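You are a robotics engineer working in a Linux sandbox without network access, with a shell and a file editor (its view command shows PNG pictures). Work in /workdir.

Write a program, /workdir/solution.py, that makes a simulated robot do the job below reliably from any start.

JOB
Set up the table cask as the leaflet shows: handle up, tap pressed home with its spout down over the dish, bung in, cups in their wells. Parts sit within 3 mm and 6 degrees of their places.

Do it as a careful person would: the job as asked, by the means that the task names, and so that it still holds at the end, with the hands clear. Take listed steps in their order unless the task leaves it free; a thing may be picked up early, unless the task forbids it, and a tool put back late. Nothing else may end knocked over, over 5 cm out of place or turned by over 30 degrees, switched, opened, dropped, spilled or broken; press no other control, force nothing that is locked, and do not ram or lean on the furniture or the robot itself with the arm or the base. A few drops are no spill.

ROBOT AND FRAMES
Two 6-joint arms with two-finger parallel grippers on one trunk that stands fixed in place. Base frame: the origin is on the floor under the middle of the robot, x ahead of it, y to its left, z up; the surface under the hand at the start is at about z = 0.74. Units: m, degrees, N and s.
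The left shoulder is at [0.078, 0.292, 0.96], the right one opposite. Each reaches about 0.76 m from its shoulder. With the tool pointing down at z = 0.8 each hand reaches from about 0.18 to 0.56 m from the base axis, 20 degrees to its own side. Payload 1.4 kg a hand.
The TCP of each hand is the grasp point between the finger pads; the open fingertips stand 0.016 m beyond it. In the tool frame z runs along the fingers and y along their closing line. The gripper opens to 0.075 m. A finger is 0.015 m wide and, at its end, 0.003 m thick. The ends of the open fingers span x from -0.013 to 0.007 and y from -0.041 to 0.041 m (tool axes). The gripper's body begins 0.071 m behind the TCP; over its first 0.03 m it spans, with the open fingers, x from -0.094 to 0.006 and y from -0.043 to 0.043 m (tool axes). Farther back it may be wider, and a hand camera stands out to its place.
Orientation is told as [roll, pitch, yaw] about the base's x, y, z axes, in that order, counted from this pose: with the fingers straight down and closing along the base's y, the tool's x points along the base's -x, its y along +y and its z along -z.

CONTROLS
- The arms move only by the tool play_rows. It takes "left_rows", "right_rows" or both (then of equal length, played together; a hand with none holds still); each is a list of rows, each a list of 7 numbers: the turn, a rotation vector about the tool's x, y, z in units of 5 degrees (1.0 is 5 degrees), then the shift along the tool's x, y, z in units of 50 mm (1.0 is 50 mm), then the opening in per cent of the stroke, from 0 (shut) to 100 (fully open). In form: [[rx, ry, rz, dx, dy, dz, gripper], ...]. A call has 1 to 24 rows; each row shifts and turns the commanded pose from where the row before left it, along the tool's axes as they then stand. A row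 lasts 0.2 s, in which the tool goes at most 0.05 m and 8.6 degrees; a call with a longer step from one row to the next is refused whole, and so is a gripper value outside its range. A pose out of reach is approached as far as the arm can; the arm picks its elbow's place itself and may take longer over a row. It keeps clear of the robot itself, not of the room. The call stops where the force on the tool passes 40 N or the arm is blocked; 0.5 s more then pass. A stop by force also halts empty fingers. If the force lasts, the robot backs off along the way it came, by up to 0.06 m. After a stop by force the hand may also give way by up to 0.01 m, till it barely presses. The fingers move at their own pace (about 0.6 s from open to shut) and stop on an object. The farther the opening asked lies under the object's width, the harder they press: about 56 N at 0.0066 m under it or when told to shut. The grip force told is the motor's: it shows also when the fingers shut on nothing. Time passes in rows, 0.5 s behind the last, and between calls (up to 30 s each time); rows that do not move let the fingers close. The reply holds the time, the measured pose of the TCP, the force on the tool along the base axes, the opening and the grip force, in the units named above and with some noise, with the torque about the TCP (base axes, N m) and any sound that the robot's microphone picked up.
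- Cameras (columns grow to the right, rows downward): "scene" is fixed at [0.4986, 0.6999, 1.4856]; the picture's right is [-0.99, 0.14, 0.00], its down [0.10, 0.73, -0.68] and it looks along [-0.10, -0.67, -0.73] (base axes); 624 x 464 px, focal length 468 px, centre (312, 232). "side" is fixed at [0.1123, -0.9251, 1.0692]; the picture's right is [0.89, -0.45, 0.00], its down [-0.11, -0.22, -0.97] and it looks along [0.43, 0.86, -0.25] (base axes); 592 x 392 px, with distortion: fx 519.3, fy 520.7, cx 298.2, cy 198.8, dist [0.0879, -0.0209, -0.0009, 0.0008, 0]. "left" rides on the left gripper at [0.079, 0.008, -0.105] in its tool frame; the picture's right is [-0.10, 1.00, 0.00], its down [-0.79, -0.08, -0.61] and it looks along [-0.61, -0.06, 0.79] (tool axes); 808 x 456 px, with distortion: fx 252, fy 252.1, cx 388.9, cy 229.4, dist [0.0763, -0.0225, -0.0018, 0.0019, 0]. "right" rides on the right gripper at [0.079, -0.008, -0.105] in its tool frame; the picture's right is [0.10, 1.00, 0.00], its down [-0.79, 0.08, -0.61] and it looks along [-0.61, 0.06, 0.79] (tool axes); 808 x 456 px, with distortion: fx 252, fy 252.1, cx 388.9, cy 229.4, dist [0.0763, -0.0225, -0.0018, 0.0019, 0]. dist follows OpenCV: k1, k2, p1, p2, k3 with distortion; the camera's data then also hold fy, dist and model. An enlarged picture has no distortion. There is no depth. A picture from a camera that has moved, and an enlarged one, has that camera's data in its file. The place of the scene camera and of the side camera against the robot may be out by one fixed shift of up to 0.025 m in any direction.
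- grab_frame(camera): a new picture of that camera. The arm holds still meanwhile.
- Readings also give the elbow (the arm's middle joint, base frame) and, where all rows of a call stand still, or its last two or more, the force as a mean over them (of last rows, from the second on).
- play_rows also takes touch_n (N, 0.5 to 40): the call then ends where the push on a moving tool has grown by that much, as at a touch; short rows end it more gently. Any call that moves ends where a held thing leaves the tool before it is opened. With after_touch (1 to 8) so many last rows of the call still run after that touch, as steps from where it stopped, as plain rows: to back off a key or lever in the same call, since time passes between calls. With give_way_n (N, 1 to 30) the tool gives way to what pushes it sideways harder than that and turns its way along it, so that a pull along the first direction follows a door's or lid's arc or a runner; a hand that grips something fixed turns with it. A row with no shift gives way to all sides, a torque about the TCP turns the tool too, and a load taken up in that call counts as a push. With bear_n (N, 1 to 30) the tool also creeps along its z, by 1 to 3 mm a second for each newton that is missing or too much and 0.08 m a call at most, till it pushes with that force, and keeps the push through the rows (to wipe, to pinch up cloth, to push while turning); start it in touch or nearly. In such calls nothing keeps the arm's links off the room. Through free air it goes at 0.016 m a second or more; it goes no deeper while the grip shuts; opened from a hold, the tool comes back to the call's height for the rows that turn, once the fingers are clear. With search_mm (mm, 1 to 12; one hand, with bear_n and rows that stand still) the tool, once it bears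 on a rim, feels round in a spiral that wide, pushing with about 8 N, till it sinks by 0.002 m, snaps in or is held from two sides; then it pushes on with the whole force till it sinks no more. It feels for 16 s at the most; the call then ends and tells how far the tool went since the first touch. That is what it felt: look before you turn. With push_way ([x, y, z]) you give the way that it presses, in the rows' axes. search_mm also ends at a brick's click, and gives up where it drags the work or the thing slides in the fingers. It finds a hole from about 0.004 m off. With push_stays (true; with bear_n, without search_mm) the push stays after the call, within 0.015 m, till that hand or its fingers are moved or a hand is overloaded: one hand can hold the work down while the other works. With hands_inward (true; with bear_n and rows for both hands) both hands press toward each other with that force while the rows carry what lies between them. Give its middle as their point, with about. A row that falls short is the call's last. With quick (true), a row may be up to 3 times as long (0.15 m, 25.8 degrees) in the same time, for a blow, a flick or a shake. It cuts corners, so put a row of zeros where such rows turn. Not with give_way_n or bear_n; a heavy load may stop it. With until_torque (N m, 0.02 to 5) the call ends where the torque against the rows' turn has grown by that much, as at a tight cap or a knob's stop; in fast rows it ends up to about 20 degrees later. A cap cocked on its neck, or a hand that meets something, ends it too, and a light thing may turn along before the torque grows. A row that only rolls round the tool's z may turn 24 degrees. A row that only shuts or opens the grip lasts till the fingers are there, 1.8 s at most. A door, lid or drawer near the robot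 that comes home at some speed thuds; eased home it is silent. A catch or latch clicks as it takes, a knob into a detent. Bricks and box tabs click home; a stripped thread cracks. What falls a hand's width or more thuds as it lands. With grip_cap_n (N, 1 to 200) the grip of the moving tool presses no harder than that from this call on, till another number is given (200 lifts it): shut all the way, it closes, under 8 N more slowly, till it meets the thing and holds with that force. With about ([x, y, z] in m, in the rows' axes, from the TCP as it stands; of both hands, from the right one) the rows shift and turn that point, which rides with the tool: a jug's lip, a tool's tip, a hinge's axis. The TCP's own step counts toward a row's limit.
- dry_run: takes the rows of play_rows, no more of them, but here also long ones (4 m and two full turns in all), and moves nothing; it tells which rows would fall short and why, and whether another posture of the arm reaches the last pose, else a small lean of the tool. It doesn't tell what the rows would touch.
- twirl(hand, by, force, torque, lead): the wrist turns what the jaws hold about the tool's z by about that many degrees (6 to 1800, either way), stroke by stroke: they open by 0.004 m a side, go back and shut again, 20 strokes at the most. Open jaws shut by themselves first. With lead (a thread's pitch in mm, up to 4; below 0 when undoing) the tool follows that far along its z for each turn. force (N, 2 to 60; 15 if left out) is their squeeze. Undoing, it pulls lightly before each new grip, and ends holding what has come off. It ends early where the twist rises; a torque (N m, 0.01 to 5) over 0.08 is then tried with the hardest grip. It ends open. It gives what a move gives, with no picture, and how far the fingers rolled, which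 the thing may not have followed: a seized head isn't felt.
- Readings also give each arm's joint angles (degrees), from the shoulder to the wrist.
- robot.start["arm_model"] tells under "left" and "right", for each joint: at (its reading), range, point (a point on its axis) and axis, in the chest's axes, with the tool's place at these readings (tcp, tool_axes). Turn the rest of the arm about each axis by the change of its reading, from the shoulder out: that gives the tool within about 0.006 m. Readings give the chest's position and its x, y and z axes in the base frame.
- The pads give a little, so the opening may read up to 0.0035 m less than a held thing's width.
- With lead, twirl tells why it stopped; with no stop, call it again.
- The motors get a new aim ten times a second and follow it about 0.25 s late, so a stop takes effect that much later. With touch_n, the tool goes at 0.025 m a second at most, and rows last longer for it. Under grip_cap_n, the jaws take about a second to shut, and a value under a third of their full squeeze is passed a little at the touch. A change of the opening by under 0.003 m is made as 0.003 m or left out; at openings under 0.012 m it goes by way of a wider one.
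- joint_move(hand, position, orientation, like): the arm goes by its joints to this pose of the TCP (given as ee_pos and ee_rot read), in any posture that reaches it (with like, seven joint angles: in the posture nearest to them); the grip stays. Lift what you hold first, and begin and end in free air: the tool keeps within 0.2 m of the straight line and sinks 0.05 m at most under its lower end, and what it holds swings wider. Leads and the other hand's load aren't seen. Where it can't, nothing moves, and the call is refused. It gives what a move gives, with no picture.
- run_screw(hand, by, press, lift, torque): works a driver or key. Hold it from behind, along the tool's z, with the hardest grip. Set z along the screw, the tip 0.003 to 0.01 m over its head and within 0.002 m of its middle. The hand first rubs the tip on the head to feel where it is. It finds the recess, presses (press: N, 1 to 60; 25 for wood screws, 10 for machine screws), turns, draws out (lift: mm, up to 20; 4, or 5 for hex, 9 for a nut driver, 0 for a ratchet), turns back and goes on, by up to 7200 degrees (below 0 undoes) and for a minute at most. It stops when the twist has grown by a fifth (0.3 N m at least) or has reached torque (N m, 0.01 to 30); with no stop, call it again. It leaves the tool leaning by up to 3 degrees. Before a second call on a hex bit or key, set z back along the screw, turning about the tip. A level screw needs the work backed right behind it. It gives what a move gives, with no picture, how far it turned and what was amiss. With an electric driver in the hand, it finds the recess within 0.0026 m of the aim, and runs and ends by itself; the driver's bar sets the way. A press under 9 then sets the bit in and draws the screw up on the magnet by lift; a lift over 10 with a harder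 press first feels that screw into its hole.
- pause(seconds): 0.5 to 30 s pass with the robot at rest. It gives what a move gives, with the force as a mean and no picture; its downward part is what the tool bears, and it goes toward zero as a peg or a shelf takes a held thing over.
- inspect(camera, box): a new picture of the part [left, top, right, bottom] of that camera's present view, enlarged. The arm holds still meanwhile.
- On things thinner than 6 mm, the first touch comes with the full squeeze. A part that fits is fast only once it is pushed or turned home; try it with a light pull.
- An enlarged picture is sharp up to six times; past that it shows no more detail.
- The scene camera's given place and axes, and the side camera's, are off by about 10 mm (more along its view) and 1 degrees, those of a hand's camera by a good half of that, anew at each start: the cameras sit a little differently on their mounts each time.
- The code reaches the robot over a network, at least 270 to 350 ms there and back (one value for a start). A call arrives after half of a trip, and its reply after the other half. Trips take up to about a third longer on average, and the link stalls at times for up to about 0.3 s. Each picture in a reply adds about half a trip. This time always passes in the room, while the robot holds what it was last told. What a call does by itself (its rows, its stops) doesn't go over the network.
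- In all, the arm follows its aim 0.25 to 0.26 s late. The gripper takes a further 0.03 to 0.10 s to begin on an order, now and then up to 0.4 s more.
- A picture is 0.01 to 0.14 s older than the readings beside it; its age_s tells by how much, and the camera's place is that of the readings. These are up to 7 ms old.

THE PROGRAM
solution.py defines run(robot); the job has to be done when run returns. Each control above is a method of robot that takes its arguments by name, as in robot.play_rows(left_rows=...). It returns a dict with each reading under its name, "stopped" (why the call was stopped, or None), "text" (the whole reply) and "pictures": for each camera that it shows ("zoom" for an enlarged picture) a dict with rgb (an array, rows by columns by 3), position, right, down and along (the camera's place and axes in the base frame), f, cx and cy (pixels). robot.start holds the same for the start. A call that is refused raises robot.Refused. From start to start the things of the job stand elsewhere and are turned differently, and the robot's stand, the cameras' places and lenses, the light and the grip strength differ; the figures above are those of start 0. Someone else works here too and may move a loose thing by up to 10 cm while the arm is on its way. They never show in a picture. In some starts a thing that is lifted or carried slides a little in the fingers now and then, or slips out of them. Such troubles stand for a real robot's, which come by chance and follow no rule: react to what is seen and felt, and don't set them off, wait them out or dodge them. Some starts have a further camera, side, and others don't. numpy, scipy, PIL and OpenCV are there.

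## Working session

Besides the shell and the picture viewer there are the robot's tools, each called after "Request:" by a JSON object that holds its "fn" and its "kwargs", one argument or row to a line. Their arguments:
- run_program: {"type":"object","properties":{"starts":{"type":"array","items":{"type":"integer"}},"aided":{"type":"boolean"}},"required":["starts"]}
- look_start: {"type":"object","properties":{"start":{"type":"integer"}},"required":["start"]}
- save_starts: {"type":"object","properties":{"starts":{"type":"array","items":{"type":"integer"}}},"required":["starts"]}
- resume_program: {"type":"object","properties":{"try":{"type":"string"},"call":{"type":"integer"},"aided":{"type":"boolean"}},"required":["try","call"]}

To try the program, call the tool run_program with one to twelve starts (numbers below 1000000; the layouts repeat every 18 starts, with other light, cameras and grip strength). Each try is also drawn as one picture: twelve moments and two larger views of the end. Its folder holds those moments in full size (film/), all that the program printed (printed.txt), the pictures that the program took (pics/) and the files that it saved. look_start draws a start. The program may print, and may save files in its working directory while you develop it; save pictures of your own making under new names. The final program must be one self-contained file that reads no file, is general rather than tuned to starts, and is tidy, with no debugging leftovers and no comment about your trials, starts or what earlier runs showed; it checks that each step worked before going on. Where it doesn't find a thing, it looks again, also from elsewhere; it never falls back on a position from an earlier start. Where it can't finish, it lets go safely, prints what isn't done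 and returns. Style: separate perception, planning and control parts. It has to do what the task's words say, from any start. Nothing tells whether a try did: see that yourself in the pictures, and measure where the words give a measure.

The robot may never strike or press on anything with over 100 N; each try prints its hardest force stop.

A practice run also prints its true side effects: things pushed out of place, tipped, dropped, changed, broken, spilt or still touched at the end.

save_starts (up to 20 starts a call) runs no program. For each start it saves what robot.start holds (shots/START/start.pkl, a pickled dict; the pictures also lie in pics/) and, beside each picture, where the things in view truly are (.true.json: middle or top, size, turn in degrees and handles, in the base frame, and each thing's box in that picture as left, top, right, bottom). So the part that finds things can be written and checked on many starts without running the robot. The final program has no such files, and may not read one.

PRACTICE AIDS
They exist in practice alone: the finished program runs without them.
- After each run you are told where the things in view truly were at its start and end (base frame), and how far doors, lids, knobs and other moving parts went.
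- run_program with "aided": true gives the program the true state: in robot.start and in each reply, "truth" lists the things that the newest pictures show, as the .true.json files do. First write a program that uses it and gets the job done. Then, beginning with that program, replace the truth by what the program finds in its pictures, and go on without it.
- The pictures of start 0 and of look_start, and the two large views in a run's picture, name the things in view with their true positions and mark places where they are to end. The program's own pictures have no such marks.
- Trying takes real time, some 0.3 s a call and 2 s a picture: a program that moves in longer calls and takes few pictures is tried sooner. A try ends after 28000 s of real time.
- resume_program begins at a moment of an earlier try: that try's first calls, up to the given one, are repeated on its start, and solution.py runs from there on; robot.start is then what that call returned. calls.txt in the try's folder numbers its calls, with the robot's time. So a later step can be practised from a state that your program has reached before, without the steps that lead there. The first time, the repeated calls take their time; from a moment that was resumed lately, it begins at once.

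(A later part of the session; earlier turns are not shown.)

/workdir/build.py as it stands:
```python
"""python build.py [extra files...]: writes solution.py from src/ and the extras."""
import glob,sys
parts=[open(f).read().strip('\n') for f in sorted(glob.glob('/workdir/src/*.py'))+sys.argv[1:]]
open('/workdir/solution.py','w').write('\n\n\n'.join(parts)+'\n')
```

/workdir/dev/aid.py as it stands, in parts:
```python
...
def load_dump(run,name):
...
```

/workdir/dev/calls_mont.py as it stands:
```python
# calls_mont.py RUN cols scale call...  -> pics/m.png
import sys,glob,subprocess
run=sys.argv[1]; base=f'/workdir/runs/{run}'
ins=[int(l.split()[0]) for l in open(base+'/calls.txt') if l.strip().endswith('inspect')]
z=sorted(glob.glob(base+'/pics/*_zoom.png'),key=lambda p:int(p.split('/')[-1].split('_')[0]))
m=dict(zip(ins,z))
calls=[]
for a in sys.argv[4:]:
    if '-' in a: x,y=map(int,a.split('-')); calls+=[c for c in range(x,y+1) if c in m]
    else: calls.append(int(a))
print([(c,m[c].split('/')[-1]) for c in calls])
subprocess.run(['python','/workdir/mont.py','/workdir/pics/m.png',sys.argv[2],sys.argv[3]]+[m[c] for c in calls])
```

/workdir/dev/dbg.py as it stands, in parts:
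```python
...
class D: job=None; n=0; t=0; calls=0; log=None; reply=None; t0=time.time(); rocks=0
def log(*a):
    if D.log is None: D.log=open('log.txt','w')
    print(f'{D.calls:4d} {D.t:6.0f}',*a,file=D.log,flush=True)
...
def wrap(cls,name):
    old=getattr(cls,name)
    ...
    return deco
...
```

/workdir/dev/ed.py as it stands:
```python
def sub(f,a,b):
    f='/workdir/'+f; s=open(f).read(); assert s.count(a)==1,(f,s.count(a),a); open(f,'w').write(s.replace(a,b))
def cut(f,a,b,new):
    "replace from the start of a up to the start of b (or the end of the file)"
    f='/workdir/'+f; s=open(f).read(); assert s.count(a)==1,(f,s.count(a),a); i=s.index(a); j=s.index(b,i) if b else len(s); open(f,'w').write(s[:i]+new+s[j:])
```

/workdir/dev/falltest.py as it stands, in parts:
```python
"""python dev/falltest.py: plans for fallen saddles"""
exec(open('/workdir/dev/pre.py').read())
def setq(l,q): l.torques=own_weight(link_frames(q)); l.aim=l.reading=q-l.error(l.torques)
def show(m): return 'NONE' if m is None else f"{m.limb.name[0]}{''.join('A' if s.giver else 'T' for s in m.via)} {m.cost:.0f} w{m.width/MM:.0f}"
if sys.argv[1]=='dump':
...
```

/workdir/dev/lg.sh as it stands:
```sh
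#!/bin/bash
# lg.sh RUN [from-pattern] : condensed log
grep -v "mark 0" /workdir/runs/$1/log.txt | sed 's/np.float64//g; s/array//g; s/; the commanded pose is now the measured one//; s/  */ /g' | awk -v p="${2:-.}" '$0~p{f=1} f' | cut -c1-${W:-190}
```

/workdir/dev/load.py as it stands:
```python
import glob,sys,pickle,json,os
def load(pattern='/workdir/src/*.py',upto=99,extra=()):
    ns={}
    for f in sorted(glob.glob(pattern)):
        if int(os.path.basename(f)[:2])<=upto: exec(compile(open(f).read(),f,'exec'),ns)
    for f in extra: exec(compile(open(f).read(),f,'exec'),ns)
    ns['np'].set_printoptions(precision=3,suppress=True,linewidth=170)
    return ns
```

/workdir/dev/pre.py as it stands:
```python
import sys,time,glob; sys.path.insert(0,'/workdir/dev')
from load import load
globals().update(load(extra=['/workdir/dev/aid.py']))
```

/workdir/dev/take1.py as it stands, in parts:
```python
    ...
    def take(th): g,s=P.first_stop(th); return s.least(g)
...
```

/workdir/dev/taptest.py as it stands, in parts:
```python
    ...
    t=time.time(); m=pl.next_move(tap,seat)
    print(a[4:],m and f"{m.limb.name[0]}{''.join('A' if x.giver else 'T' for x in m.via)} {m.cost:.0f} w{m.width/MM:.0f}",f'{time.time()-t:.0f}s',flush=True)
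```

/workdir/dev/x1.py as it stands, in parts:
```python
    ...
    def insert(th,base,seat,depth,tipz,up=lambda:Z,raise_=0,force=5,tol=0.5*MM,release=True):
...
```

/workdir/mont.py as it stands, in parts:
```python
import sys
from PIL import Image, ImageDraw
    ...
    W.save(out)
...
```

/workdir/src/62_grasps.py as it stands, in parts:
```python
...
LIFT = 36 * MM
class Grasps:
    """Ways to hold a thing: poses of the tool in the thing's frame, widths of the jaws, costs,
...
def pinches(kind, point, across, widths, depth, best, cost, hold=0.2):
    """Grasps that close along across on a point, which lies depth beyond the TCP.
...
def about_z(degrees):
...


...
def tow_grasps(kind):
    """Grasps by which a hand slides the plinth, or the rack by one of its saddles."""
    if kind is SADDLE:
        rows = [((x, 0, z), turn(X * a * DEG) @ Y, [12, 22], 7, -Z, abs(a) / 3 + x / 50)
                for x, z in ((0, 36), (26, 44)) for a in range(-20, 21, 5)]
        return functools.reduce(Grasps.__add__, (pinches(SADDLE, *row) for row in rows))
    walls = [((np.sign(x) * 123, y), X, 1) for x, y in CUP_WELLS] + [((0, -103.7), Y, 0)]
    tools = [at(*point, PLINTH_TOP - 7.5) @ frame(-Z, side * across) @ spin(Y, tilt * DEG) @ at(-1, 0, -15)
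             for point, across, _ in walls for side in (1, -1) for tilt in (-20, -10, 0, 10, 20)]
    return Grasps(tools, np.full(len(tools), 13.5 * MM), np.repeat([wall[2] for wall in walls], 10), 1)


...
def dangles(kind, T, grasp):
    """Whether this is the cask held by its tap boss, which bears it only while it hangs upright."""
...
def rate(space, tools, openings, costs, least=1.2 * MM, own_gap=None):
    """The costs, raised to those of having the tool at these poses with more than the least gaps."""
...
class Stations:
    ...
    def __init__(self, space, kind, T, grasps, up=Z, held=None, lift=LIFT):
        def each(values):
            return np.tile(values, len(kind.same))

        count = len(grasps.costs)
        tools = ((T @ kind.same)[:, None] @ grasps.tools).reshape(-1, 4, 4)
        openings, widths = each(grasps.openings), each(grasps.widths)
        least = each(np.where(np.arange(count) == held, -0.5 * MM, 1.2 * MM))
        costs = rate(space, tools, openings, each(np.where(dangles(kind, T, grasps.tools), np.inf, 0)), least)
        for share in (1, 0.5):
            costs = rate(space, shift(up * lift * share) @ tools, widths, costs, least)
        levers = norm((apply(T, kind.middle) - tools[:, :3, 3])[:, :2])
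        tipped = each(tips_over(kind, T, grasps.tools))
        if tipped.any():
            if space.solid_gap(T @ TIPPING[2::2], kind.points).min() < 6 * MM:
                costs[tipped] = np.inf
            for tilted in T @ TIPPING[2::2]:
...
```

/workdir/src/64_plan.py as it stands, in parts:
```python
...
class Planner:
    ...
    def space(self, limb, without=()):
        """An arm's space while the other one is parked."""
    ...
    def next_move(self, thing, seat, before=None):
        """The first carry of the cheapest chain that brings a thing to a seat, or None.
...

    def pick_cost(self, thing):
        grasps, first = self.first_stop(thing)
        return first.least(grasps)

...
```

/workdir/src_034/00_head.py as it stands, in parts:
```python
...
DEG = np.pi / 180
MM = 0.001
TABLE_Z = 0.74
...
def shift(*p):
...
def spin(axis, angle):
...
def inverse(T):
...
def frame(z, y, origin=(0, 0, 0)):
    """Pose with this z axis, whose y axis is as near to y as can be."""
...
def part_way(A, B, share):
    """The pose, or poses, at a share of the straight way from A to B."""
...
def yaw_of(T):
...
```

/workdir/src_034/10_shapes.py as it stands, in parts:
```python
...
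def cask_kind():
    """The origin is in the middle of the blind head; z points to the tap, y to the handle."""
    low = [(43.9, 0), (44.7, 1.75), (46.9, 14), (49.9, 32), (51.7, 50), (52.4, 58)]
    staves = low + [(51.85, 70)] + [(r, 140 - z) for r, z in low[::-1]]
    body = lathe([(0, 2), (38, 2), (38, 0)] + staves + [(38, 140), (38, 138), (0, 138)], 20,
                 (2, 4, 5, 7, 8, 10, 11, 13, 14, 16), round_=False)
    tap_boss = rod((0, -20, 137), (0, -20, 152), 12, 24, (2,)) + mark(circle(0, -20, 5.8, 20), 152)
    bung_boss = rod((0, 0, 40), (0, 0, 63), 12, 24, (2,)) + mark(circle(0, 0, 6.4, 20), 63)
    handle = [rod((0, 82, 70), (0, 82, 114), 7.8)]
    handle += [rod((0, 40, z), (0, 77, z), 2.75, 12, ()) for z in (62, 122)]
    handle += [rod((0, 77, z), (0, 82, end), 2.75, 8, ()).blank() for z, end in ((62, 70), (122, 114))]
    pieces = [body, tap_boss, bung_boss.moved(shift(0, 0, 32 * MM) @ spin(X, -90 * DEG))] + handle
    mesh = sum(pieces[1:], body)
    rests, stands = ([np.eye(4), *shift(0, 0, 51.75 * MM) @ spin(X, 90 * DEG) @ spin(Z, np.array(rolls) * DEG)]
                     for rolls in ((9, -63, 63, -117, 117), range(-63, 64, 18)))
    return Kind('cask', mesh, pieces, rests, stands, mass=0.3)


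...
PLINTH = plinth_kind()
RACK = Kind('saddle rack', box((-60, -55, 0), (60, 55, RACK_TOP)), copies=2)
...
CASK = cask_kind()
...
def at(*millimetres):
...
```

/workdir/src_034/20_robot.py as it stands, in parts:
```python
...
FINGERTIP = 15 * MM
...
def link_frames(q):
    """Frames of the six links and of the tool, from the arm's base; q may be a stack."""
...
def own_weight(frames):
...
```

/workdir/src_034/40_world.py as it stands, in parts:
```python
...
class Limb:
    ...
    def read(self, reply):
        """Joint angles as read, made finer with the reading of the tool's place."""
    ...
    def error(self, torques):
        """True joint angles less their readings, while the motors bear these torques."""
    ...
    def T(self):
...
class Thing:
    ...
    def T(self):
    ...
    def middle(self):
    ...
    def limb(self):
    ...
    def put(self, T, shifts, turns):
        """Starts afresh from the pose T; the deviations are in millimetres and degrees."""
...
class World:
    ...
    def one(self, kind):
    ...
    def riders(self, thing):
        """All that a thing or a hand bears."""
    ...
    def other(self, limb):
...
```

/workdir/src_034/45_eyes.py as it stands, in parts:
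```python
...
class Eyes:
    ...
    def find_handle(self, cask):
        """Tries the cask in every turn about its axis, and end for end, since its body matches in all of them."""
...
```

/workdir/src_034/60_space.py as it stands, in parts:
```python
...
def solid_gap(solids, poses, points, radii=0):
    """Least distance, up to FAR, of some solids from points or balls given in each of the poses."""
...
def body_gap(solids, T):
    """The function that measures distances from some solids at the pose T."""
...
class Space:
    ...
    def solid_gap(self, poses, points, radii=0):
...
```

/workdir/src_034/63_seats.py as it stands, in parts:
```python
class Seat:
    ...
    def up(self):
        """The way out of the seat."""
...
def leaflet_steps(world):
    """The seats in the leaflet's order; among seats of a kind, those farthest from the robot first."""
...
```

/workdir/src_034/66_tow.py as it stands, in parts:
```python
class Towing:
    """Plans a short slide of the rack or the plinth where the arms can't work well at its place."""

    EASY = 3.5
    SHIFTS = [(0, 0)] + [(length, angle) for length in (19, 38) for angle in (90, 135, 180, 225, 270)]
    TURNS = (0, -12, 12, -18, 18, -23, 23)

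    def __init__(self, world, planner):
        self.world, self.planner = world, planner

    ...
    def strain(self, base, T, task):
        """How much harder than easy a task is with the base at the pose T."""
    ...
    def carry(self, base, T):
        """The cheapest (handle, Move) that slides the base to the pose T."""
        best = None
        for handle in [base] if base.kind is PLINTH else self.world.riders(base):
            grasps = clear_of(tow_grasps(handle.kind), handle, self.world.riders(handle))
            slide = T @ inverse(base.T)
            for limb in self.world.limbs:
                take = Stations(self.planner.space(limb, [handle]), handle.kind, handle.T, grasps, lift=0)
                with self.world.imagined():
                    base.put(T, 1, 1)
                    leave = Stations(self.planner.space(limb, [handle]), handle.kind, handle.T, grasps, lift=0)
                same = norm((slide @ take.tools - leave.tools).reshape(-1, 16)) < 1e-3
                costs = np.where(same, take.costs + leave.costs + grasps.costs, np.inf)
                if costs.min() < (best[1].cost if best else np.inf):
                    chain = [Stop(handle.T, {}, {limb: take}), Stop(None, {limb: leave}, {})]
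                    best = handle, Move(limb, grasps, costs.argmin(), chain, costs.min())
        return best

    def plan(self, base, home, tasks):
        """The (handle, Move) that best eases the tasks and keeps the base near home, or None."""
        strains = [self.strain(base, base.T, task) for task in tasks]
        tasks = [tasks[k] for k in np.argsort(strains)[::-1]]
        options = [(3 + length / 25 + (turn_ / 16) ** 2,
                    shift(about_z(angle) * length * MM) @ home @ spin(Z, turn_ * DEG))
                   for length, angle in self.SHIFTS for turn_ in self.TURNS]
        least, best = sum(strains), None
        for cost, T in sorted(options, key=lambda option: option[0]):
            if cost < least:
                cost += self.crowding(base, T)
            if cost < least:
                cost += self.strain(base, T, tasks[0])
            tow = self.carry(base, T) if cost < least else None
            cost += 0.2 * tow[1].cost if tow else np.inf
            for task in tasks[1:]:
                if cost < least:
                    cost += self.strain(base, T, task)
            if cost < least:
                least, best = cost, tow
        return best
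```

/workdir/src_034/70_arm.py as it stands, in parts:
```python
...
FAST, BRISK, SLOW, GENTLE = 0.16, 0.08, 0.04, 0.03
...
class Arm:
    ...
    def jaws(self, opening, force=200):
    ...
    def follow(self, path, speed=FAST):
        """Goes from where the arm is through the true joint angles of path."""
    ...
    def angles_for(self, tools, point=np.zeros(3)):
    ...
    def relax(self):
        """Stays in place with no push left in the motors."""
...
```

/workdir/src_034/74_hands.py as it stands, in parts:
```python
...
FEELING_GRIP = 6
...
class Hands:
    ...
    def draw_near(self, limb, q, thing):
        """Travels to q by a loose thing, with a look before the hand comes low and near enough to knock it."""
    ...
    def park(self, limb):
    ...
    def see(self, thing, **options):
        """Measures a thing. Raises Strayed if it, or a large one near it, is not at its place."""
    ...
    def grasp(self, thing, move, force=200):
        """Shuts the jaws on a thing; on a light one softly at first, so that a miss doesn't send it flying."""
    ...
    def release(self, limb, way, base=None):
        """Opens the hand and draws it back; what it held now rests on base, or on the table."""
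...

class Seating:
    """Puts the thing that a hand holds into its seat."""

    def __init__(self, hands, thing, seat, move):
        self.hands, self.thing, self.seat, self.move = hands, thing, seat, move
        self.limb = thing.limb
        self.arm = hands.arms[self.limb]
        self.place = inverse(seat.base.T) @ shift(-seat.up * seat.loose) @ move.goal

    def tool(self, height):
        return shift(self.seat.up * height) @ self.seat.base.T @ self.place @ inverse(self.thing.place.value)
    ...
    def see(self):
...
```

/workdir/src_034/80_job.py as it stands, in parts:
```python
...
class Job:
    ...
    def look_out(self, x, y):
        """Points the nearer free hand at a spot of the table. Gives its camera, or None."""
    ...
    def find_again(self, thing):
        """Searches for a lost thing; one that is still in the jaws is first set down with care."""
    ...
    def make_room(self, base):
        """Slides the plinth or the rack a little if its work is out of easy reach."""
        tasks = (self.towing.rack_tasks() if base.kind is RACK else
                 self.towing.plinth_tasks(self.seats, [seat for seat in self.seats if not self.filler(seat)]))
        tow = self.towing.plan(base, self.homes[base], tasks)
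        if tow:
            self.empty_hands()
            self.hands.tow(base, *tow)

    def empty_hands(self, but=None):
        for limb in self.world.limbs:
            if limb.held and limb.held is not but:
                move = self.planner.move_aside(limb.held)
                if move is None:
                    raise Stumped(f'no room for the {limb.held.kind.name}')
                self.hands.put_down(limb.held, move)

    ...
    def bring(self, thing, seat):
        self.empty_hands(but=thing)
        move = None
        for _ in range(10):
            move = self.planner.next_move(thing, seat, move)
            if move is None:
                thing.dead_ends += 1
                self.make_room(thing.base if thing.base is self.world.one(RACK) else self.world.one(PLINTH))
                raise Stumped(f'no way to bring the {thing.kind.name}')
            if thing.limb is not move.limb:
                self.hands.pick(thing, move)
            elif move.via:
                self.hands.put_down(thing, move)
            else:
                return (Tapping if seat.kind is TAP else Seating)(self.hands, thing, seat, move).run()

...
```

```bash
cd /workdir; grep -n "^def frame" -A8 src/00_head.py; python - <<'E'
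import sys; sys.path.insert(0,'dev')
from ed import sub,cut
sub('src/66_tow.py','''    """Plans a short slide of the rack or the plinth where the arms can't work well at its place."""''',
 '''    """Plans a short slide of the rack or the plinth, or a roll of the fallen cask, where the arms can't work well."""''')
sub('src/66_tow.py',"for handle in [base] if base.kind is PLINTH else self.world.riders(base):","for handle in self.world.riders(base) if base.kind is RACK else [base]:")
cut('src/66_tow.py',"    def plan(self","        least, best = sum(strains), None",'''    def slides(self, home):
        """Costs and poses for a base that keep it near home."""
        return [(3 + length / 25 + (turn_ / 16) ** 2, shift(about_z(angle) * length * MM) @ home @ spin(Z, turn_ * DEG))
                for length, angle in self.SHIFTS for turn_ in self.TURNS]

    def rolls(self, T):
        """Costs and poses for the cask that lies at T, with its handle well up."""
        upper = frame(T[:3, 2], Z, T[:3, 3])
        now = yaw_of(inverse(upper) @ T)
        return [(6 + length / 25 + abs(roll - now), shift(about_z(angle) * length * MM + (now - roll) * 40 * MM * upper[:3, 0])
                 @ upper @ spin(Z, roll))
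                for length, angle in self.SHIFTS for roll in np.array([-63, -27, 27, 63]) * DEG if abs(roll - now) < 2]

    def plan(self, base, options, tasks):
        """The (handle, Move) that brings a base to that one of the options which best eases the tasks, or None."""
        strains = [self.strain(base, base.T, task) for task in tasks]
        tasks = [tasks[k] for k in np.argsort(strains)[::-1]]
''')
sub('src/62_grasps.py','''    """Grasps by which a hand slides the plinth, or the rack by one of its saddles."""
''','''    """Grasps by which a hand slides the plinth, or the rack by one of its saddles, or rolls the cask."""
    if kind is CASK:
        rows = [((0, -20, z), about_z(a), [24], 10, -Z, (z - 146) / 3) for z in (146, 148) for a in range(0, 180, 15)]
        return functools.reduce(Grasps.__add__, (pinches(CASK, *row) for row in rows))
''')
sub('src/62_grasps.py',"each(np.where(dangles(kind, T, grasps.tools), np.inf, 0))","each(np.where(dangles(kind, T, grasps.tools) & (lift > 0), np.inf, 0))")
sub('src/74_hands.py','''

class Seating:''','''
    def roll(self, cask, move):
        """Rolls the lying cask over the table."""
        arm = self.arms[move.limb]
        self.park(self.world.other(move.limb))
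        self.grasp(cask, move)
        arm.follow(arm.angles_for(part_way(cask.T, move.goal, np.linspace(0.1, 1, 10)) @ move.grasp), GENTLE)
        arm.relax()
        cask.put(move.goal, (6, 6, 1), 6)
        self.release(move.limb, move.leave_way)


class Seating:''')
sub('src/80_job.py',"tow = self.towing.plan(base, self.homes[base], tasks)","tow = self.towing.plan(base, self.towing.slides(self.homes[base]), tasks)")
sub('src/80_job.py','''    def empty_hands(self''','''    def turn_up(self, cask):
        """Rolls the cask over if it has fallen so that its handle is hard to take."""
        if cask.tumbled and not cask.base and abs(cask.T[2, 2]) < 0.3:
            tow = self.towing.plan(cask, self.towing.rolls(cask.T), [functools.partial(self.planner.pick_cost, cask)])
            if tow:
                self.hands.roll(*tow)
                self.look_out(*cask.middle[:2])
                self.hands.see(cask)
                self.eyes.find_handle(cask)

    def empty_hands(self''')
sub('src/80_job.py','''        self.empty_hands(but=thing)
        move = None
''','''        self.empty_hands(but=thing)
        if thing.kind is CASK:
            self.turn_up(thing)
        move = None
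''')
E
cat > /tmp/t6.py <<'E'
exec(open('/workdir/dev/pre.py').read())
def setq(l,q): l.torques=own_weight(link_frames(q)); l.aim=l.reading=q-l.error(l.torques)
def show(m): return 'NONE' if m is None else f"{m.limb.name[0]}{''.join('A' if s.giver else 'T' for s in m.via)} {m.cost:.0f} w{m.width/MM:.0f}"
w,d=load_dump('035_start75','w0302t'); P=Planner(w); TW=Towing(w,P); seats=leaflet_steps(w); c=w.one(CASK)
t=time.time(); r=TW.plan(c,TW.rolls(c.T),[lambda:P.pick_cost(c)]); print(time.time()-t,r and show(r[1]))
m=r[1]; print(c.T,m.goal,m.grasp,(c.T@m.grasp)[:3,2],(m.goal@m.grasp)[:3,2],sep='\n')
c.put(m.goal,1,1); print(show(P.next_move(c,seats[3])))
E
OMP_NUM_THREADS=1 python /tmp/t6.py
```

```text
94:def frame(z, y, origin=(0, 0, 0)):
95-    """Pose with this z axis, whose y axis is as near to y as can be."""
96-    z = unit(z)
97-    x = unit(np.cross(y, z))
98-    return pose(np.stack(np.broadcast_arrays(x, np.cross(z, x), z), -1), origin)
99-
100-
101-def swing(a, b):
102-    """The least rotation that takes direction a to direction b, or a stack of them."""
35.481595277786255 r 9 w24
[[ 0.268 -0.419 -0.867  0.514]
 [ 0.467 -0.731  0.498 -0.426]
 [-0.843 -0.538 -0.     0.792]
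 [ 0.     0.     0.     1.   ]]
[[-0.226 -0.444 -0.867  0.534]
 [-0.394 -0.773  0.498 -0.39 ]
 [-0.891  0.454 -0.     0.792]
 [ 0.     0.     0.     1.   ]]
[[ 0.683  0.259  0.683 -0.006]
 [ 0.183 -0.966  0.183 -0.022]
 [ 0.707 -0.    -0.707  0.155]
 [ 0.     0.     0.     1.   ]]
[ 0.72  -0.167 -0.674]
[ 0.378 -0.762 -0.525]
r 5 w16
```

```bash
cd /workdir; cat > dev/rolltest.py <<'E'
exec(open('/workdir/dev/pre.py').read())
def setq(l,q): l.torques=own_weight(link_frames(q)); l.aim=l.reading=q-l.error(l.torques)
def show(m): return 'NONE' if m is None else f"{m.limb.name[0]}{''.join('A' if s.giver else 'T' for s in m.via)} {m.cost:.0f}"
rng=np.random.default_rng(int(sys.argv[1]))
for run in sys.argv[2:]:
    n=[l.split()[0] for l in open(f'/workdir/runs/{run}/log.txt') if 'FILL cask' in l][0]
    w,d=load_dump(run,f'w{int(n):04d}'); P=Planner(w); TW=Towing(w,P); seats=leaflet_steps(w); c=w.one(CASK); c0=c.middle
    for l in w.limbs: setq(l,P.park(l))
    for k in range(4):
        while True:
            p=np.r_[c0[:2]+rng.normal(size=2)*0.08-[0.06,0],TABLE_Z+0.05175]; roll=rng.choice([-122.5,122.5,-122.5,122.5,-99,99,81,-81])
            T=frame(about_z(rng.uniform(0,360)),Z,p)@at(0,0,-70)@spin(Z,roll*DEG)
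            if 0.3<p[0]<0.68 and P.space(w.limbs[0],[c]).solid_gap(T[None],CASK.points)[0]>0: break
        c.put(T,1,1); c.tumbled=True; t=time.time(); a=P.pick_cost(c)
        r=TW.plan(c,TW.rolls(c.T),[lambda:P.pick_cost(c)])
        if r: c.put(r[1].goal,1,1)
        print(run,p[:2].round(2),'axis',T[:2,2].round(1),'roll',roll,f'pick {a:.0f} ->',r and show(r[1]),f'pick {P.pick_cost(c):.0f}',f'{time.time()-t:.0f}s',flush=True)
E
export OMP_NUM_THREADS=1; timeout 560 python dev/rolltest.py 1 035_start70 035_start72 035_start74 035_start76 > /tmp/a.txt 2>&1 & timeout 560 python dev/rolltest.py 2 035_start71 035_start73 035_start77 035_start79 > /tmp/b.txt 2>&1; wait; cat /tmp/a.txt /tmp/b.txt
```

```text
035_start70 [ 0.63 -0.08] axis [ 0.5 -0.9] roll 122.5 pick inf -> None pick inf 44s
035_start70 [ 0.6  -0.09] axis [ 0. -1.] roll -122.5 pick inf -> None pick inf 30s
035_start70 [ 0.6  -0.18] axis [ 0.2 -1. ] roll -122.5 pick inf -> None pick inf 34s
035_start70 [ 0.49 -0.14] axis [ 0. -1.] roll 122.5 pick inf -> None pick inf 46s
035_start72 [ 0.56 -0.26] axis [-0.7 -0.7] roll -122.5 pick inf -> None pick inf 30s
035_start72 [ 0.6  -0.32] axis [0.9 0.4] roll 81.0 pick 7 -> None pick 7 0s
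035_start72 [ 0.55 -0.38] axis [-0.8 -0.6] roll 122.5 pick inf -> r 12 pick 3 30s
035_start72 [ 0.54 -0.35] axis [-1.  -0.1] roll -99.0 pick 10 -> None pick 10 0s
035_start74 [ 0.52 -0.31] axis [ 0.4 -0.9] roll -99.0 pick inf -> None pick inf 29s
035_start74 [ 0.59 -0.24] axis [ 0.3 -0.9] roll 81.0 pick 4 -> None pick 4 1s
035_start74 [ 0.59 -0.27] axis [-0.2  1. ] roll -122.5 pick inf -> None pick inf 45s
035_start74 [ 0.52 -0.25] axis [-0.2 -1. ] roll 122.5 pick inf -> r 11 pick 3 42s
035_start76 [ 0.34 -0.34] axis [-0.6 -0.8] roll 122.5 pick inf -> r 15 pick 4 47s
035_start76 [ 0.49 -0.49] axis [0.6 0.8] roll 122.5 pick inf -> None pick inf 38s
035_start76 [ 0.52 -0.38] axis [-0.8 -0.5] roll 81.0 pick 4 -> None pick 4 1s
035_start76 [ 0.45 -0.28] axis [ 0.9 -0.5] roll 122.5 pick inf -> None pick inf 31s
035_start71 [ 0.59 -0.14] axis [-0.9 -0.4] roll 122.5 pick inf -> r 7 pick 3 30s
035_start71 [ 0.57 -0.17] axis [-0.4 -0.9] roll -81.0 pick 8 -> None pick 8 0s
035_start71 [ 0.55 -0.14] axis [-0.4  0.9] roll -81.0 pick 4 -> None pick 4 1s
035_start71 [ 0.39 -0.28] axis [ 0.7 -0.7] roll -81.0 pick 5 -> None pick 5 1s
035_start73 [ 0.33 -0.21] axis [ 0.6 -0.8] roll 81.0 pick 4 -> None pick 4 1s
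035_start73 [ 0.4  -0.11] axis [ 0.8 -0.6] roll -99.0 pick 8 -> None pick 8 1s
035_start73 [ 0.41 -0.19] axis [ 1.  -0.2] roll 122.5 pick inf -> None pick inf 36s
035_start73 [ 0.36 -0.21] axis [-0.8 -0.6] roll 122.5 pick inf -> None pick inf 43s
035_start77 [ 0.39 -0.38] axis [0.8 0.6] roll 81.0 pick 6 -> None pick 6 1s
035_start77 [ 0.58 -0.38] axis [ 1.  -0.2] roll 81.0 pick 5 -> None pick 5 1s
035_start77 [ 0.52 -0.43] axis [ 0.2 -1. ] roll -99.0 pick inf -> None pick inf 37s
035_start77 [ 0.53 -0.43] axis [ 0.5 -0.9] roll 122.5 pick inf -> None pick inf 37s
035_start79 [ 0.63 -0.1 ] axis [-0.8  0.7] roll -122.5 pick inf -> None pick inf 35s
035_start79 [ 0.62 -0.12] axis [-0.1  1. ] roll 99.0 pick inf -> None pick inf 31s
035_start79 [ 0.59 -0.07] axis [-0.4 -0.9] roll 99.0 pick 5 -> None pick 5 1s
035_start79 [ 0.65 -0.06] axis [ 0.7 -0.7] roll 122.5 pick inf -> None pick inf 31s
```

```bash
cd /workdir; cp src_034/66_tow.py src/66_tow.py; cp src_034/80_job.py src/80_job.py; cp src_034/74_hands.py src/74_hands.py; python - <<'E'
import sys; sys.path.insert(0,'dev')
from ed import sub,cut
sub('src/62_grasps.py','''    """Grasps by which a hand slides the plinth, or the rack by one of its saddles, or rolls the cask."""
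    if kind is CASK:
        rows = [((0, -20, z), about_z(a), [24], 10, -Z, (z - 146) / 3) for z in (146, 148) for a in range(0, 180, 15)]
        return functools.reduce(Grasps.__add__, (pinches(CASK, *row) for row in rows))
''','''    """Grasps by which a hand slides the plinth, or the rack by one of its saddles."""
''')
sub('src/62_grasps.py',"each(np.where(dangles(kind, T, grasps.tools) & (lift > 0), np.inf, 0))","each(np.where(dangles(kind, T, grasps.tools), np.inf, 0))")
sub('src/64_plan.py','''    def pick_cost(self''','''    def stroke(self, cask):
        """An arm, and the poses of its shut hand that roll the lying cask so that its handle comes up; or None.

        The fingertips come down on the belly before its top and go along with it. None is also given
        if the handle is up already.
        """
        upper = frame(cask.T[:3, 2], Z, cask.T[:3, 3])
        roll = yaw_of(inverse(upper) @ cask.T)
        if abs(cask.T[2, 2]) > 0.3 or abs(roll) < 70 * DEG:
            return None
        turns = -np.sign(roll) * np.r_[0, np.linspace(0, 70, 8), 70] * DEG
        casks = shift(np.outer(-turns * BELLY, upper[:3, 0])) @ cask.T @ spin(Z, turns)
        spot = inverse(cask.T) @ upper @ spin(Z, -0.6 * turns[-1]) @ shift(0, BELLY - 5 * MM, 70 * MM)
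        tips = (casks @ spot)[:, :3, 3] + np.outer(np.r_[1, np.zeros(8), 1], LIFT * Z)
        hands = frame(self.rng.normal(0, 0.5, (400, 3)) * [1, 1, 0] - Z, self.rng.normal(size=(400, 3)))
        tools = shift(tips)[:, None] @ hands @ shift(-FINGERTIP * Z)
        best = np.inf, None
        for limb in self.world.limbs:
            space, costs = self.space(limb, [cask]), 0
            for T, poses in zip(casks, tools):
                costs = rate(space, poses, 0, costs, own_gap=body_gap(CASK.solids, at(0, 0, -14) @ T))
            costs += 4 * hands[:, 2, 2] + 4
            best = min(best, (costs.min(), (limb, tools[:, costs.argmin()])), key=lambda option: option[0])
        return best[1]

    def pick_cost(self''')
sub('src/10_shapes.py',"shift(0, 0, 51.75 * MM) @ spin(X, 90 * DEG)","shift(0, 0, BELLY) @ spin(X, 90 * DEG)")
sub('src/74_hands.py','''

class Seating:''','''
    def roll(self, cask, limb, tools):
        """Rolls the lying cask over the table with the shut hand, which goes through the poses tools."""
        arm, stroke = self.arms[limb], inverse(cask.T) @ tools
        self.park(self.world.other(limb))
        arm.jaws(0, FEELING_GRIP)
        self.draw_near(limb, arm.angles_for(tools[0]), cask)
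        self.see(cask)
        arm.exit = Z
        arm.follow(arm.angles_for(cask.T @ stroke), GENTLE)
        arm.exit = None


class Seating:''')
sub('src/80_job.py','''    def empty_hands(self''','''    def turn_up(self, cask):
        """Rolls the cask back if it has come to lie with its handle low."""
        for _ in range(2):
            stroke = None if cask.base or not cask.known else self.planner.stroke(cask)
            if stroke:
                self.hands.roll(cask, *stroke)
                self.find_again(cask)

    def empty_hands(self''')
sub('src/80_job.py','''        self.empty_hands(but=thing)
        move = None
''','''        self.empty_hands(but=thing)
        if thing.kind is CASK:
            self.turn_up(thing)
        move = None
''')
E
sed -n 1,25p src/10_shapes.py; cat dev/resume.py
```

```text
# ======================================================================================
# The kit: shapes of its parts (in millimetres) and where the leaflet puts them
# ======================================================================================

class Kind:
    """What all things of one kind have in common.

    pieces are meshes whose hulls make up the solid. rests are the poses in which the thing can
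    lie on a level face at height zero, and stands those in which it may be put down. copies is how
    many turns about its z leave it the same.
    """

    def __init__(self, name, mesh, pieces=None, rests=(np.eye(4),), stands=None, copies=1, mass=0.0):
        self.name, self.mesh, self.mass = name, mesh, mass
        self.rests, self.stands = rests, stands or rests
        self.solids = [Solid(piece.triangles) for piece in pieces or [mesh]]
        self.round = copies > 2
        self.same = spin(Z, np.arange(copies) * 2 * np.pi / copies)
        corners = mesh.triangles.reshape(-1, 3)
        self.middle = (corners.min(0) + corners.max(0)) / 2
        self.radius = norm(corners - self.middle).max()
        self.points = surface_points(mesh, np.clip(self.radius / 4, 6 * MM, 18 * MM))

"""python dev/resume.py RUN DUMP [extra.py]: builds solution.py to go on from that dump."""
import sys,pickle,re,base64,zlib,subprocess
run,name=sys.argv[1:3]; d=pickle.load(open(f'/workdir/runs/{run}/{name}.pkl','rb'))
if 'start' not in d:
    st=pickle.load(open(f"/workdir/shots/{run.split('start')[1]}/start.pkl",'rb')); st={k:v for k,v in st.items() if k!='text'}
    st['pictures']={k:{**p,'rgb':p['rgb'].shape} for k,p in st['pictures'].items()}; d['start']=st; d['calls']=int(name[1:5])
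open('/tmp/state.py','w').write('STATE=%r\n'%base64.b64encode(zlib.compress(pickle.dumps(d))).decode())
subprocess.run(['python','/workdir/build.py','/workdir/dev/dbg.py','/tmp/state.py']+sys.argv[3:]); print('resume',run,'call',d['calls'])
```

```bash
cd /workdir; python - <<'E'
import sys; sys.path.insert(0,'dev')
from ed import sub,cut
cut('src/80_job.py',"    def turn_up(self","    def empty_hands(self","")
sub('src/80_job.py','''        if thing.kind is CASK:
            self.turn_up(thing)
''','''        stroke = thing.kind is CASK and not thing.base and self.planner.stroke(thing)
        if stroke:
            self.hands.roll(thing, *stroke)
            return self.find_again(thing)
''')
E
grep -n "^PLINTH_TOP\|^WELL_DEPTH\|^RACK_TOP\|^CUP_WELLS\|^SLOTS\|^BLOCK_TOP" src/*.py
```

```text
src/10_shapes.py:34:PLINTH_TOP = 24
src/10_shapes.py:35:WELL_DEPTH = 11
src/10_shapes.py:36:CUP_WELLS = [(98, 50), (-98, 50), (98, -40), (-98, -40)]
src/10_shapes.py:38:SLOTS = [(0, 77), (0, -7)]
src/10_shapes.py:39:RACK_TOP = 17
src/10_shapes.py:41:BLOCK_TOP = 20
```

```bash
cd /workdir; sed -i 's/^BLOCK_TOP = 20$/BLOCK_TOP = 20\nBELLY = 51.75/' src/10_shapes.py; sed -i 's/shift(0, 0, BELLY) @ spin(X, 90/shift(0, 0, BELLY * MM) @ spin(X, 90/' src/10_shapes.py; python - <<'E'
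import sys; sys.path.insert(0,'dev')
from ed import sub,cut
sub('src/64_plan.py',"np.outer(-turns * BELLY, upper","np.outer(-turns * BELLY * MM, upper")
sub('src/64_plan.py',"@ shift(0, BELLY - 5 * MM, 70 * MM)","@ at(0, BELLY - 5, 70)")
s=open('dev/rolltest.py').read()
i=s.index("        r=TW.plan")
s=s[:i]+'''        r=P.stroke(c)
        if r: c.put(shift(np.sign(roll)*63*MM*frame(T[:3,2],Z)[:3,0])@T@spin(Z,-np.sign(roll)*70*DEG),1,1)
        print(run,p[:2].round(2),'axis',T[:2,2].round(1),'roll',roll,f'pick {a:.0f} ->',r and (r[0].name,r[1][0,:3,2].round(1)),f'pick {P.pick_cost(c):.0f}',f'{time.time()-t:.0f}s',flush=True)
'''
open('dev/rolltest.py','w').write(s)
E
export OMP_NUM_THREADS=1; timeout 560 python dev/rolltest.py 1 035_start70 035_start72 035_start74 035_start76 > /tmp/a.txt 2>&1 & timeout 560 python dev/rolltest.py 2 035_start71 035_start73 035_start77 035_start79 > /tmp/b.txt 2>&1; wait; cat /tmp/a.txt /tmp/b.txt | cut -c5-
```

```text
start70 [ 0.63 -0.08] axis [ 0.5 -0.9] roll 122.5 pick inf -> ('right', array([ 0.8, -0. , -0.5])) pick 3 4s
start70 [ 0.6  -0.09] axis [ 0. -1.] roll -122.5 pick inf -> ('right', array([ 0.5,  0.5, -0.8])) pick 6 0s
start70 [ 0.6  -0.18] axis [ 0.2 -1. ] roll -122.5 pick inf -> ('right', array([ 0.4,  0.1, -0.9])) pick 6 0s
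start70 [ 0.49 -0.14] axis [ 0. -1.] roll 122.5 pick inf -> ('right', array([ 0.4,  0.2, -0.9])) pick 3 1s
start72 [ 0.56 -0.26] axis [-0.7 -0.7] roll -122.5 pick inf -> ('right', array([ 0.3,  0.2, -0.9])) pick 4 0s
start72 [ 0.6  -0.32] axis [0.9 0.4] roll 81.0 pick 7 -> ('right', array([ 0.5, -0.2, -0.9])) pick 3 1s
start72 [ 0.55 -0.38] axis [-0.8 -0.6] roll 122.5 pick inf -> ('right', array([ 0.5, -0.3, -0.8])) pick 2 1s
start72 [ 0.54 -0.35] axis [-1.  -0.1] roll -99.0 pick 10 -> ('right', array([ 0.4,  0.1, -0.9])) pick 2 1s
start74 [ 0.52 -0.31] axis [ 0.4 -0.9] roll -99.0 pick inf -> ('right', array([ 0.4,  0.2, -0.9])) pick 4 1s
start74 [ 0.59 -0.24] axis [ 0.3 -0.9] roll 81.0 pick 4 -> ('right', array([ 0.6, -0.2, -0.7])) pick 3 1s
start74 [ 0.59 -0.27] axis [-0.2  1. ] roll -122.5 pick inf -> ('right', array([ 0.6,  0.1, -0.8])) pick 3 1s
start74 [ 0.52 -0.25] axis [-0.2 -1. ] roll 122.5 pick inf -> ('right', array([ 0.4,  0.2, -0.9])) pick 3 1s
start76 [ 0.34 -0.34] axis [-0.6 -0.8] roll 122.5 pick inf -> ('right', array([ 0.2, -0.1, -1. ])) pick 3 1s
start76 [ 0.49 -0.49] axis [0.6 0.8] roll 122.5 pick inf -> ('right', array([ 0.2, -0.1, -1. ])) pick 5 0s
start76 [ 0.52 -0.38] axis [-0.8 -0.5] roll 81.0 pick 4 -> ('right', array([ 0.4,  0. , -0.9])) pick 2 1s
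start76 [ 0.45 -0.28] axis [ 0.9 -0.5] roll 122.5 pick inf -> ('right', array([ 0.3,  0.3, -0.9])) pick 3 1s
start71 [ 0.59 -0.14] axis [-0.9 -0.4] roll 122.5 pick inf -> ('right', array([ 0.4, -0. , -0.9])) pick 2 3s
start71 [ 0.57 -0.17] axis [-0.4 -0.9] roll -81.0 pick 8 -> ('right', array([ 0.3,  0.3, -0.9])) pick 2 1s
start71 [ 0.55 -0.14] axis [-0.4  0.9] roll -81.0 pick 4 -> ('right', array([ 0.4,  0.2, -0.9])) pick 2 1s
start71 [ 0.39 -0.28] axis [ 0.7 -0.7] roll -81.0 pick 5 -> ('right', array([-0.1,  0.1, -1. ])) pick 2 1s
start73 [ 0.33 -0.21] axis [ 0.6 -0.8] roll 81.0 pick 4 -> ('right', array([ 0.2,  0.1, -1. ])) pick 2 2s
start73 [ 0.4  -0.11] axis [ 0.8 -0.6] roll -99.0 pick 8 -> ('right', array([ 0.3, -0. , -1. ])) pick 3 2s
start73 [ 0.41 -0.19] axis [ 1.  -0.2] roll 122.5 pick inf -> ('right', array([ 0.3,  0. , -1. ])) pick 3 1s
start73 [ 0.36 -0.21] axis [-0.8 -0.6] roll 122.5 pick inf -> ('right', array([ 0.2, -0. , -1. ])) pick 3 1s
start77 [ 0.39 -0.38] axis [0.8 0.6] roll 81.0 pick 6 -> ('right', array([-0.,  0., -1.])) pick 3 1s
start77 [ 0.58 -0.38] axis [ 1.  -0.2] roll 81.0 pick 5 -> ('right', array([ 0.3,  0.2, -0.9])) pick 3 1s
start77 [ 0.52 -0.43] axis [ 0.2 -1. ] roll -99.0 pick inf -> ('right', array([ 0.3, -0.1, -0.9])) pick 4 1s
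start77 [ 0.53 -0.43] axis [ 0.5 -0.9] roll 122.5 pick inf -> ('right', array([ 0.4, -0.1, -0.9])) pick 3 1s
start79 [ 0.63 -0.1 ] axis [-0.8  0.7] roll -122.5 pick inf -> ('right', array([ 0.6,  0.2, -0.7])) pick 2 1s
start79 [ 0.62 -0.12] axis [-0.1  1. ] roll 99.0 pick inf -> ('right', array([ 0.5,  0.5, -0.8])) pick 5 1s
start79 [ 0.59 -0.07] axis [-0.4 -0.9] roll 99.0 pick 5 -> ('right', array([ 0.6, -0.1, -0.8])) pick 2 1s
start79 [ 0.65 -0.06] axis [ 0.7 -0.7] roll 122.5 pick inf -> ('left', array([ 0.8, -0.1, -0.6])) pick 3 1s
```

```bash
cd /workdir; cat >> dev/dbg.py <<'E'
@wrap(Hands,'roll')
def _(old,s,cask,limb,tools): log('ROLL',limb.name,cask.middle,cask.T[2,:3].round(2)); old(); log('  rolled',D.reply[limb.name+'_contact_force'])
E
python dev/resume.py 035_start75 w0302t; for r in 73 76; do W=170 bash dev/lg.sh 035_start$r "FILL tap" | head -22; done
```

```text
resume 035_start75 call 302
 381 893 FILL tap [0.457 0.056 0.844]
 381 893 plan ('left', 'A', (24.0), 18, ([ 9., 2., 11.]), ([-1. , -0.2, -0. ])) 9s
 401 947 picked 17.3 16.7 [ 0.9 0.1 1.7 -0.3 0.1 -0.1]
 401 947 plan ('left', 'A', (19.7), 19, ([ 8., 1., 12.]), ([-1. , -0.2, 0. ])) 2s
 404 954 put down tap air [ 0.5 2.7 -4.3 0.5 -1. -0.9]
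 404 954 plan ('right', '', (11.6), 18, ([ 0., 0., 43.]), ([ 0. , -0.2, -1. ])) 2s
 419 1000 missed? soft None want 18.0 opening 22.8 [-2.1 -0.1 8.1 2.7 -0.3 -0. ]
 419 1000 TROUBLE the tap is not where it was @ ['bring', 'pick', 'grasp']
 425 1006 find_in_hand True [-0.2 0.2 -0.3 -0.1 -0.1 -0.3]
 425 1006 FILL tap [0.457 0.056 0.844]
 425 1006 plan ('right', '', (13.1), 18, ([ 0., 0., 43.]), ([-0. , -0.2, -1. ])) 2s
 442 1039 picked None 16.7 [ 0.1 -0.1 0.5 -0. -0.2 -0.2]
 442 1039 plan ('right', '', (9.7), 19, ([ 0., 0., 43.]), ([-0. , -0.2, -1. ])) 1s
 479 1136 line_up J1 5 rocks 0.29 seen 0.26
 480 1142 helper left most 24 [ 0. -0.8 -0.6] pusher 77
 485 1147 pushed [-0.1 0.5 4.7 0.2 0.1 -0.4] cask [ 0.5 -0.6 -0.4 -0.2 -0.1 0.2] sad [0.4, 0.2]
 490 1155 pushed [ 0.1 0.4 1.4 0.2 0.1 -0.5] cask [ 0.5 -0.7 0.3 -0.4 -0.1 0.2] sad [0.4, 0.1]
 495 1164 track tap main 0.79 ['scene', 'side', 'left', 'right'] [-0. 0.1 -0. -0. -0. -0. ]
 495 1164 pushed [-0.3 0.3 1.2 -0. -0.1 -0.2] cask [ 0.4 -0.7 -0.1 -0.4 -0.1 0.2] sad [0.6, 0.1]
 500 1174 pushed [-0.2 0.2 1.2 -0.1 -0.1 -0.2] cask [ 0.3 -0.7 -0.3 -0.4 -0.1 0.2] sad [0.7, 0.1]
 505 1183 pushed [-0.1 0.2 1.2 -0.2 -0.1 -0.1] cask [ 0.2 -0.7 -0.4 -0.3 -0. 0.2] sad [0.7, 0.1]
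 510 1191 pushed [-0.2 0.1 1.3 -0.2 -0.1 -0.1] cask [ 0. -0.7 -0.6 -0.3 -0. 0.2] sad [0.8, 0.1]
 307 718 FILL tap [0.425 0.11 0.844]
 307 718 plan ('left', 'A', (24.2), 18, ([ 9., 2., 12.]), ([-1. , -0.2, -0.2])) 9s
 330 788 picked 17.4 16.6 [-1.3 0.3 -0.8 0.9 -0.6 -0.7]
 330 788 plan ('left', 'A', (19.0), 19, ([10., 2., 11.]), ([-1. , -0.2, -0.2])) 2s
 334 800 put down tap air [ 3.4 -0.7 -0.6 -0. -0.7 -0. ]
 334 800 plan ('right', '', (10.9), 18, ([-0., -2., 42.]), ([ 0. , -0.3, -1. ])) 2s
 349 846 missed? soft None want 18.0 opening 22.6 [-1. 0.1 8.5 1.8 0.4 1. ]
 349 846 TROUBLE the tap is not where it was @ ['bring', 'pick', 'grasp']
 355 852 find_in_hand True [-0.3 0.5 -0.4 0.4 0.2 -0.4]
 355 852 FILL tap [0.425 0.11 0.845]
 355 852 plan ('right', '', (12.4), 18, ([-0., -2., 42.]), ([ 0. , -0.3, -1. ])) 1s
 374 896 picked None 16.6 [ 0.4 -0.3 0.3 -0.2 -0.5 0.8]
 374 896 plan ('right', '', (8.6), 19, ([ 0., -2., 42.]), ([-0. , -0.3, -1. ])) 2s
 411 999 line_up J1 8 rocks 0.43 seen 0.86
 416 1008 line_up J1 1 rocks 0.18 seen 0.07
 418 1014 helper left most 26 [ 0. -0.8 -0.6] pusher 58
 423 1019 pushed [-0.1 0.4 3.2 -0.2 0.1 -0.8] cask [ 0.5 -1.5 2.2 -1. -0.2 0.3] sad [-0.2, -0.0]
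 428 1028 pushed [-0.2 0.4 1.4 -0.5 0.1 -0. ] cask [ 0.5 -1.4 2. -0.9 -0.1 0.2] sad [-0.0, -0.0]
 433 1037 pushed [-0.3 0.1 1.2 -0.4 0.2 0.1] cask [ 0.4 -1.3 1.9 -0.8 -0.1 0.3] sad [0.1, -0.0]
 438 1045 pushed [-0.3 0.2 1.2 -0.2 0.5 0.2] cask [ 0.7 -1.2 1.9 -0.7 -0.1 0.1] sad [0.2, -0.0]
 443 1054 pushed [-0.4 0.1 1.3 -0.3 0.4 -0. ] cask [ 0.2 -1. 1.8 -0.6 -0.1 0.3] sad [0.2, -0.0]
 448 1062 pushed [ 0.1 -0.3 1.3 -0. 0.4 0.4] cask [ 0.3 -1.3 1.2 -0.8 -0.1 -0. ] sad [0.2, 0.0]
```

Request:
{"fn": "resume_program", "kwargs": {
  "try": "035_start75",
  "call": 302,
  "aided": true
}}

```text
start 75: the program ran to its end; ended at 1943 s after 554 calls; force stops 0; side effects: none; picture: runs/036_start75/film.png
truly, at the start (base frame, m): cask plinth middle [0.556, -0.056, 0.752], turned -87.0 degrees; cask saddle middle [0.528, 0.23, 0.789], turned -83.0 degrees; cask saddle middle [0.588, 0.238, 0.789], turned -83.0 degrees; table cask middle [0.513, -0.279, 0.816], turned -89.0 degrees; wooden bung middle [0.403, 0.31, 0.754], turned -130.0 degrees; drip dish middle [0.308, 0.125, 0.751], turned -149.0 degrees; tasting cup middle [0.306, -0.052, 0.763], turned -44.0 degrees; tasting cup middle [0.391, -0.094, 0.763], turned 152.0 degrees; tasting cup middle [0.619, -0.455, 0.763], turned -151.0 degrees; tasting cup middle [0.342, -0.36, 0.763], turned -163.0 degrees; brass tap middle [0.464, 0.417, 0.749], turned 33.0 degrees; tap block middle [0.45, 0.18, 0.75], turned -90.0 degrees; saddle rack middle [0.558, 0.234, 0.748], turned -83.0 degrees
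truly, at the end (base frame, m): cask plinth middle [0.545, -0.052, 0.752], turned -71.0 degrees; cask saddle middle [0.618, -0.027, 0.796], turned -71.0 degrees; cask saddle middle [0.538, -0.054, 0.796], turned -71.0 degrees; table cask middle [0.572, -0.042, 0.883], turned -71.0 degrees; wooden bung middle [0.614, -0.028, 0.93], turned -164.0 degrees; drip dish middle [0.476, -0.075, 0.764], turned 176.0 degrees; tasting cup middle [0.56, 0.058, 0.776], turned -24.0 degrees; tasting cup middle [0.624, -0.129, 0.776], turned -145.0 degrees; tasting cup middle [0.475, 0.028, 0.776], turned -121.0 degrees; tasting cup middle [0.537, -0.158, 0.776], turned 177.0 degrees; brass tap middle [0.486, -0.071, 0.843], turned -71.0 degrees
truly, parts that move: fifth cream game bead slides from 0 (shut) to 228 (open) mm: 0 at the start, 0 to 0 on the way, 0 at the end; fifth red game bead slides from 0 (shut) to 228 (open) mm: 0 at the start, 0 to 0 on the way, 0 at the end
495 tap True at 31 N drift 9
The cask is set up.
856 errors sad 0.6/0.1 sad 0.4/0.1 dis 0.3/0.2 cas 0.5/0.2 tap 0.4/1.1 bun 0.1/0.1 cup 0.4/0.1 cup 0.9/0.2 cup 0.6/0.2 cup 0.2/0.3 troubles 1 t 1942 real 1638
```

```bash
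cd /workdir; W=170 bash dev/lg.sh 036_start75 | head -22; python dev/calls_mont.py 035_start73 4 0.55 412-422 2>&1 | tail -1
```

```text
 302 0 FILL cask [ 0.645 -0.021 0.864]
 302 0 ROLL right [ 0.44 -0.402 0.782] [-0.84 -0.54 -0. ]
 310 700 rolled [-1.5, -0.2, -2.8]
 319 700 identify scene cask [ 0.476 -0.341] -> ('cask', ([ 0.474, -0.342, 0.8 ]), -120, ([-0.9, 0.5, -0. ]))
 324 715 find_handle [-0.1 -0.1 -0.1 -0. -0. 17.5]
 324 715 => 319.0 mm 65.4 deg [294.6 -72.2 203.5 19.2 -46.2 -42.1]
 324 715 off cask [294.6 -72.2 203.5 19.2 -46.2 -42.1]
 324 715 FILL cask [ 0.645 -0.021 0.864]
 324 715 plan ('right', '', (4.7), 16, ([-0., 83., 87.]), ([-0. , -0.7, -0.7])) 3s
 344 762 track cask main 0.95 ['scene', 'side', 'right'] [15.2 -1. 1.3 -0.9 -0.2 10.1]
 344 762 picked None 15.5 [-1.7 -0.3 -0.6 -7.1 -1.2 7.3]
 344 762 plan ('right', '', (1.9), 18, ([ 0., 84., 86.]), ([-0.1, -0.7, -0.7])) 1s
 349 774 track cask main 0.95 ['scene', 'side', 'right'] [ 3.5 -6.8 2.6 -1.7 0.3 3.2]
 349 774 TROUBLE the cask has slid in the fingers @ ['run', 'approach', 'check_grip']
 353 778 FILL cask [ 0.645 -0.021 0.864]
 353 778 plan ('right', '', (1.9), 17, ([ 1., 87., 86.]), ([-0.2, -0.7, -0.7])) 1s
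 368 826 line_up J2 7 rocks 0.17 seen 0.07
 374 837 pushed [ 0.2 -0.2 0.6 -0.1 0. -0. ] 
 386 845 => 0.7 mm 0.1 deg [ 0.4 -0.2 0.6 -0.1 0. -0.1]
 386 845 FILL tap [ 0.501 -0.071 0.844]
 386 845 plan ('left', 'A', (28.7), 18, ([ 9., 2., 11.]), ([-1. , -0.2, -0. ])) 8s
 407 908 picked 17.5 16.7 [-0.4 0. -0.3 -0.1 0. -0.5]
[(413, '462_zoom.png')]
```

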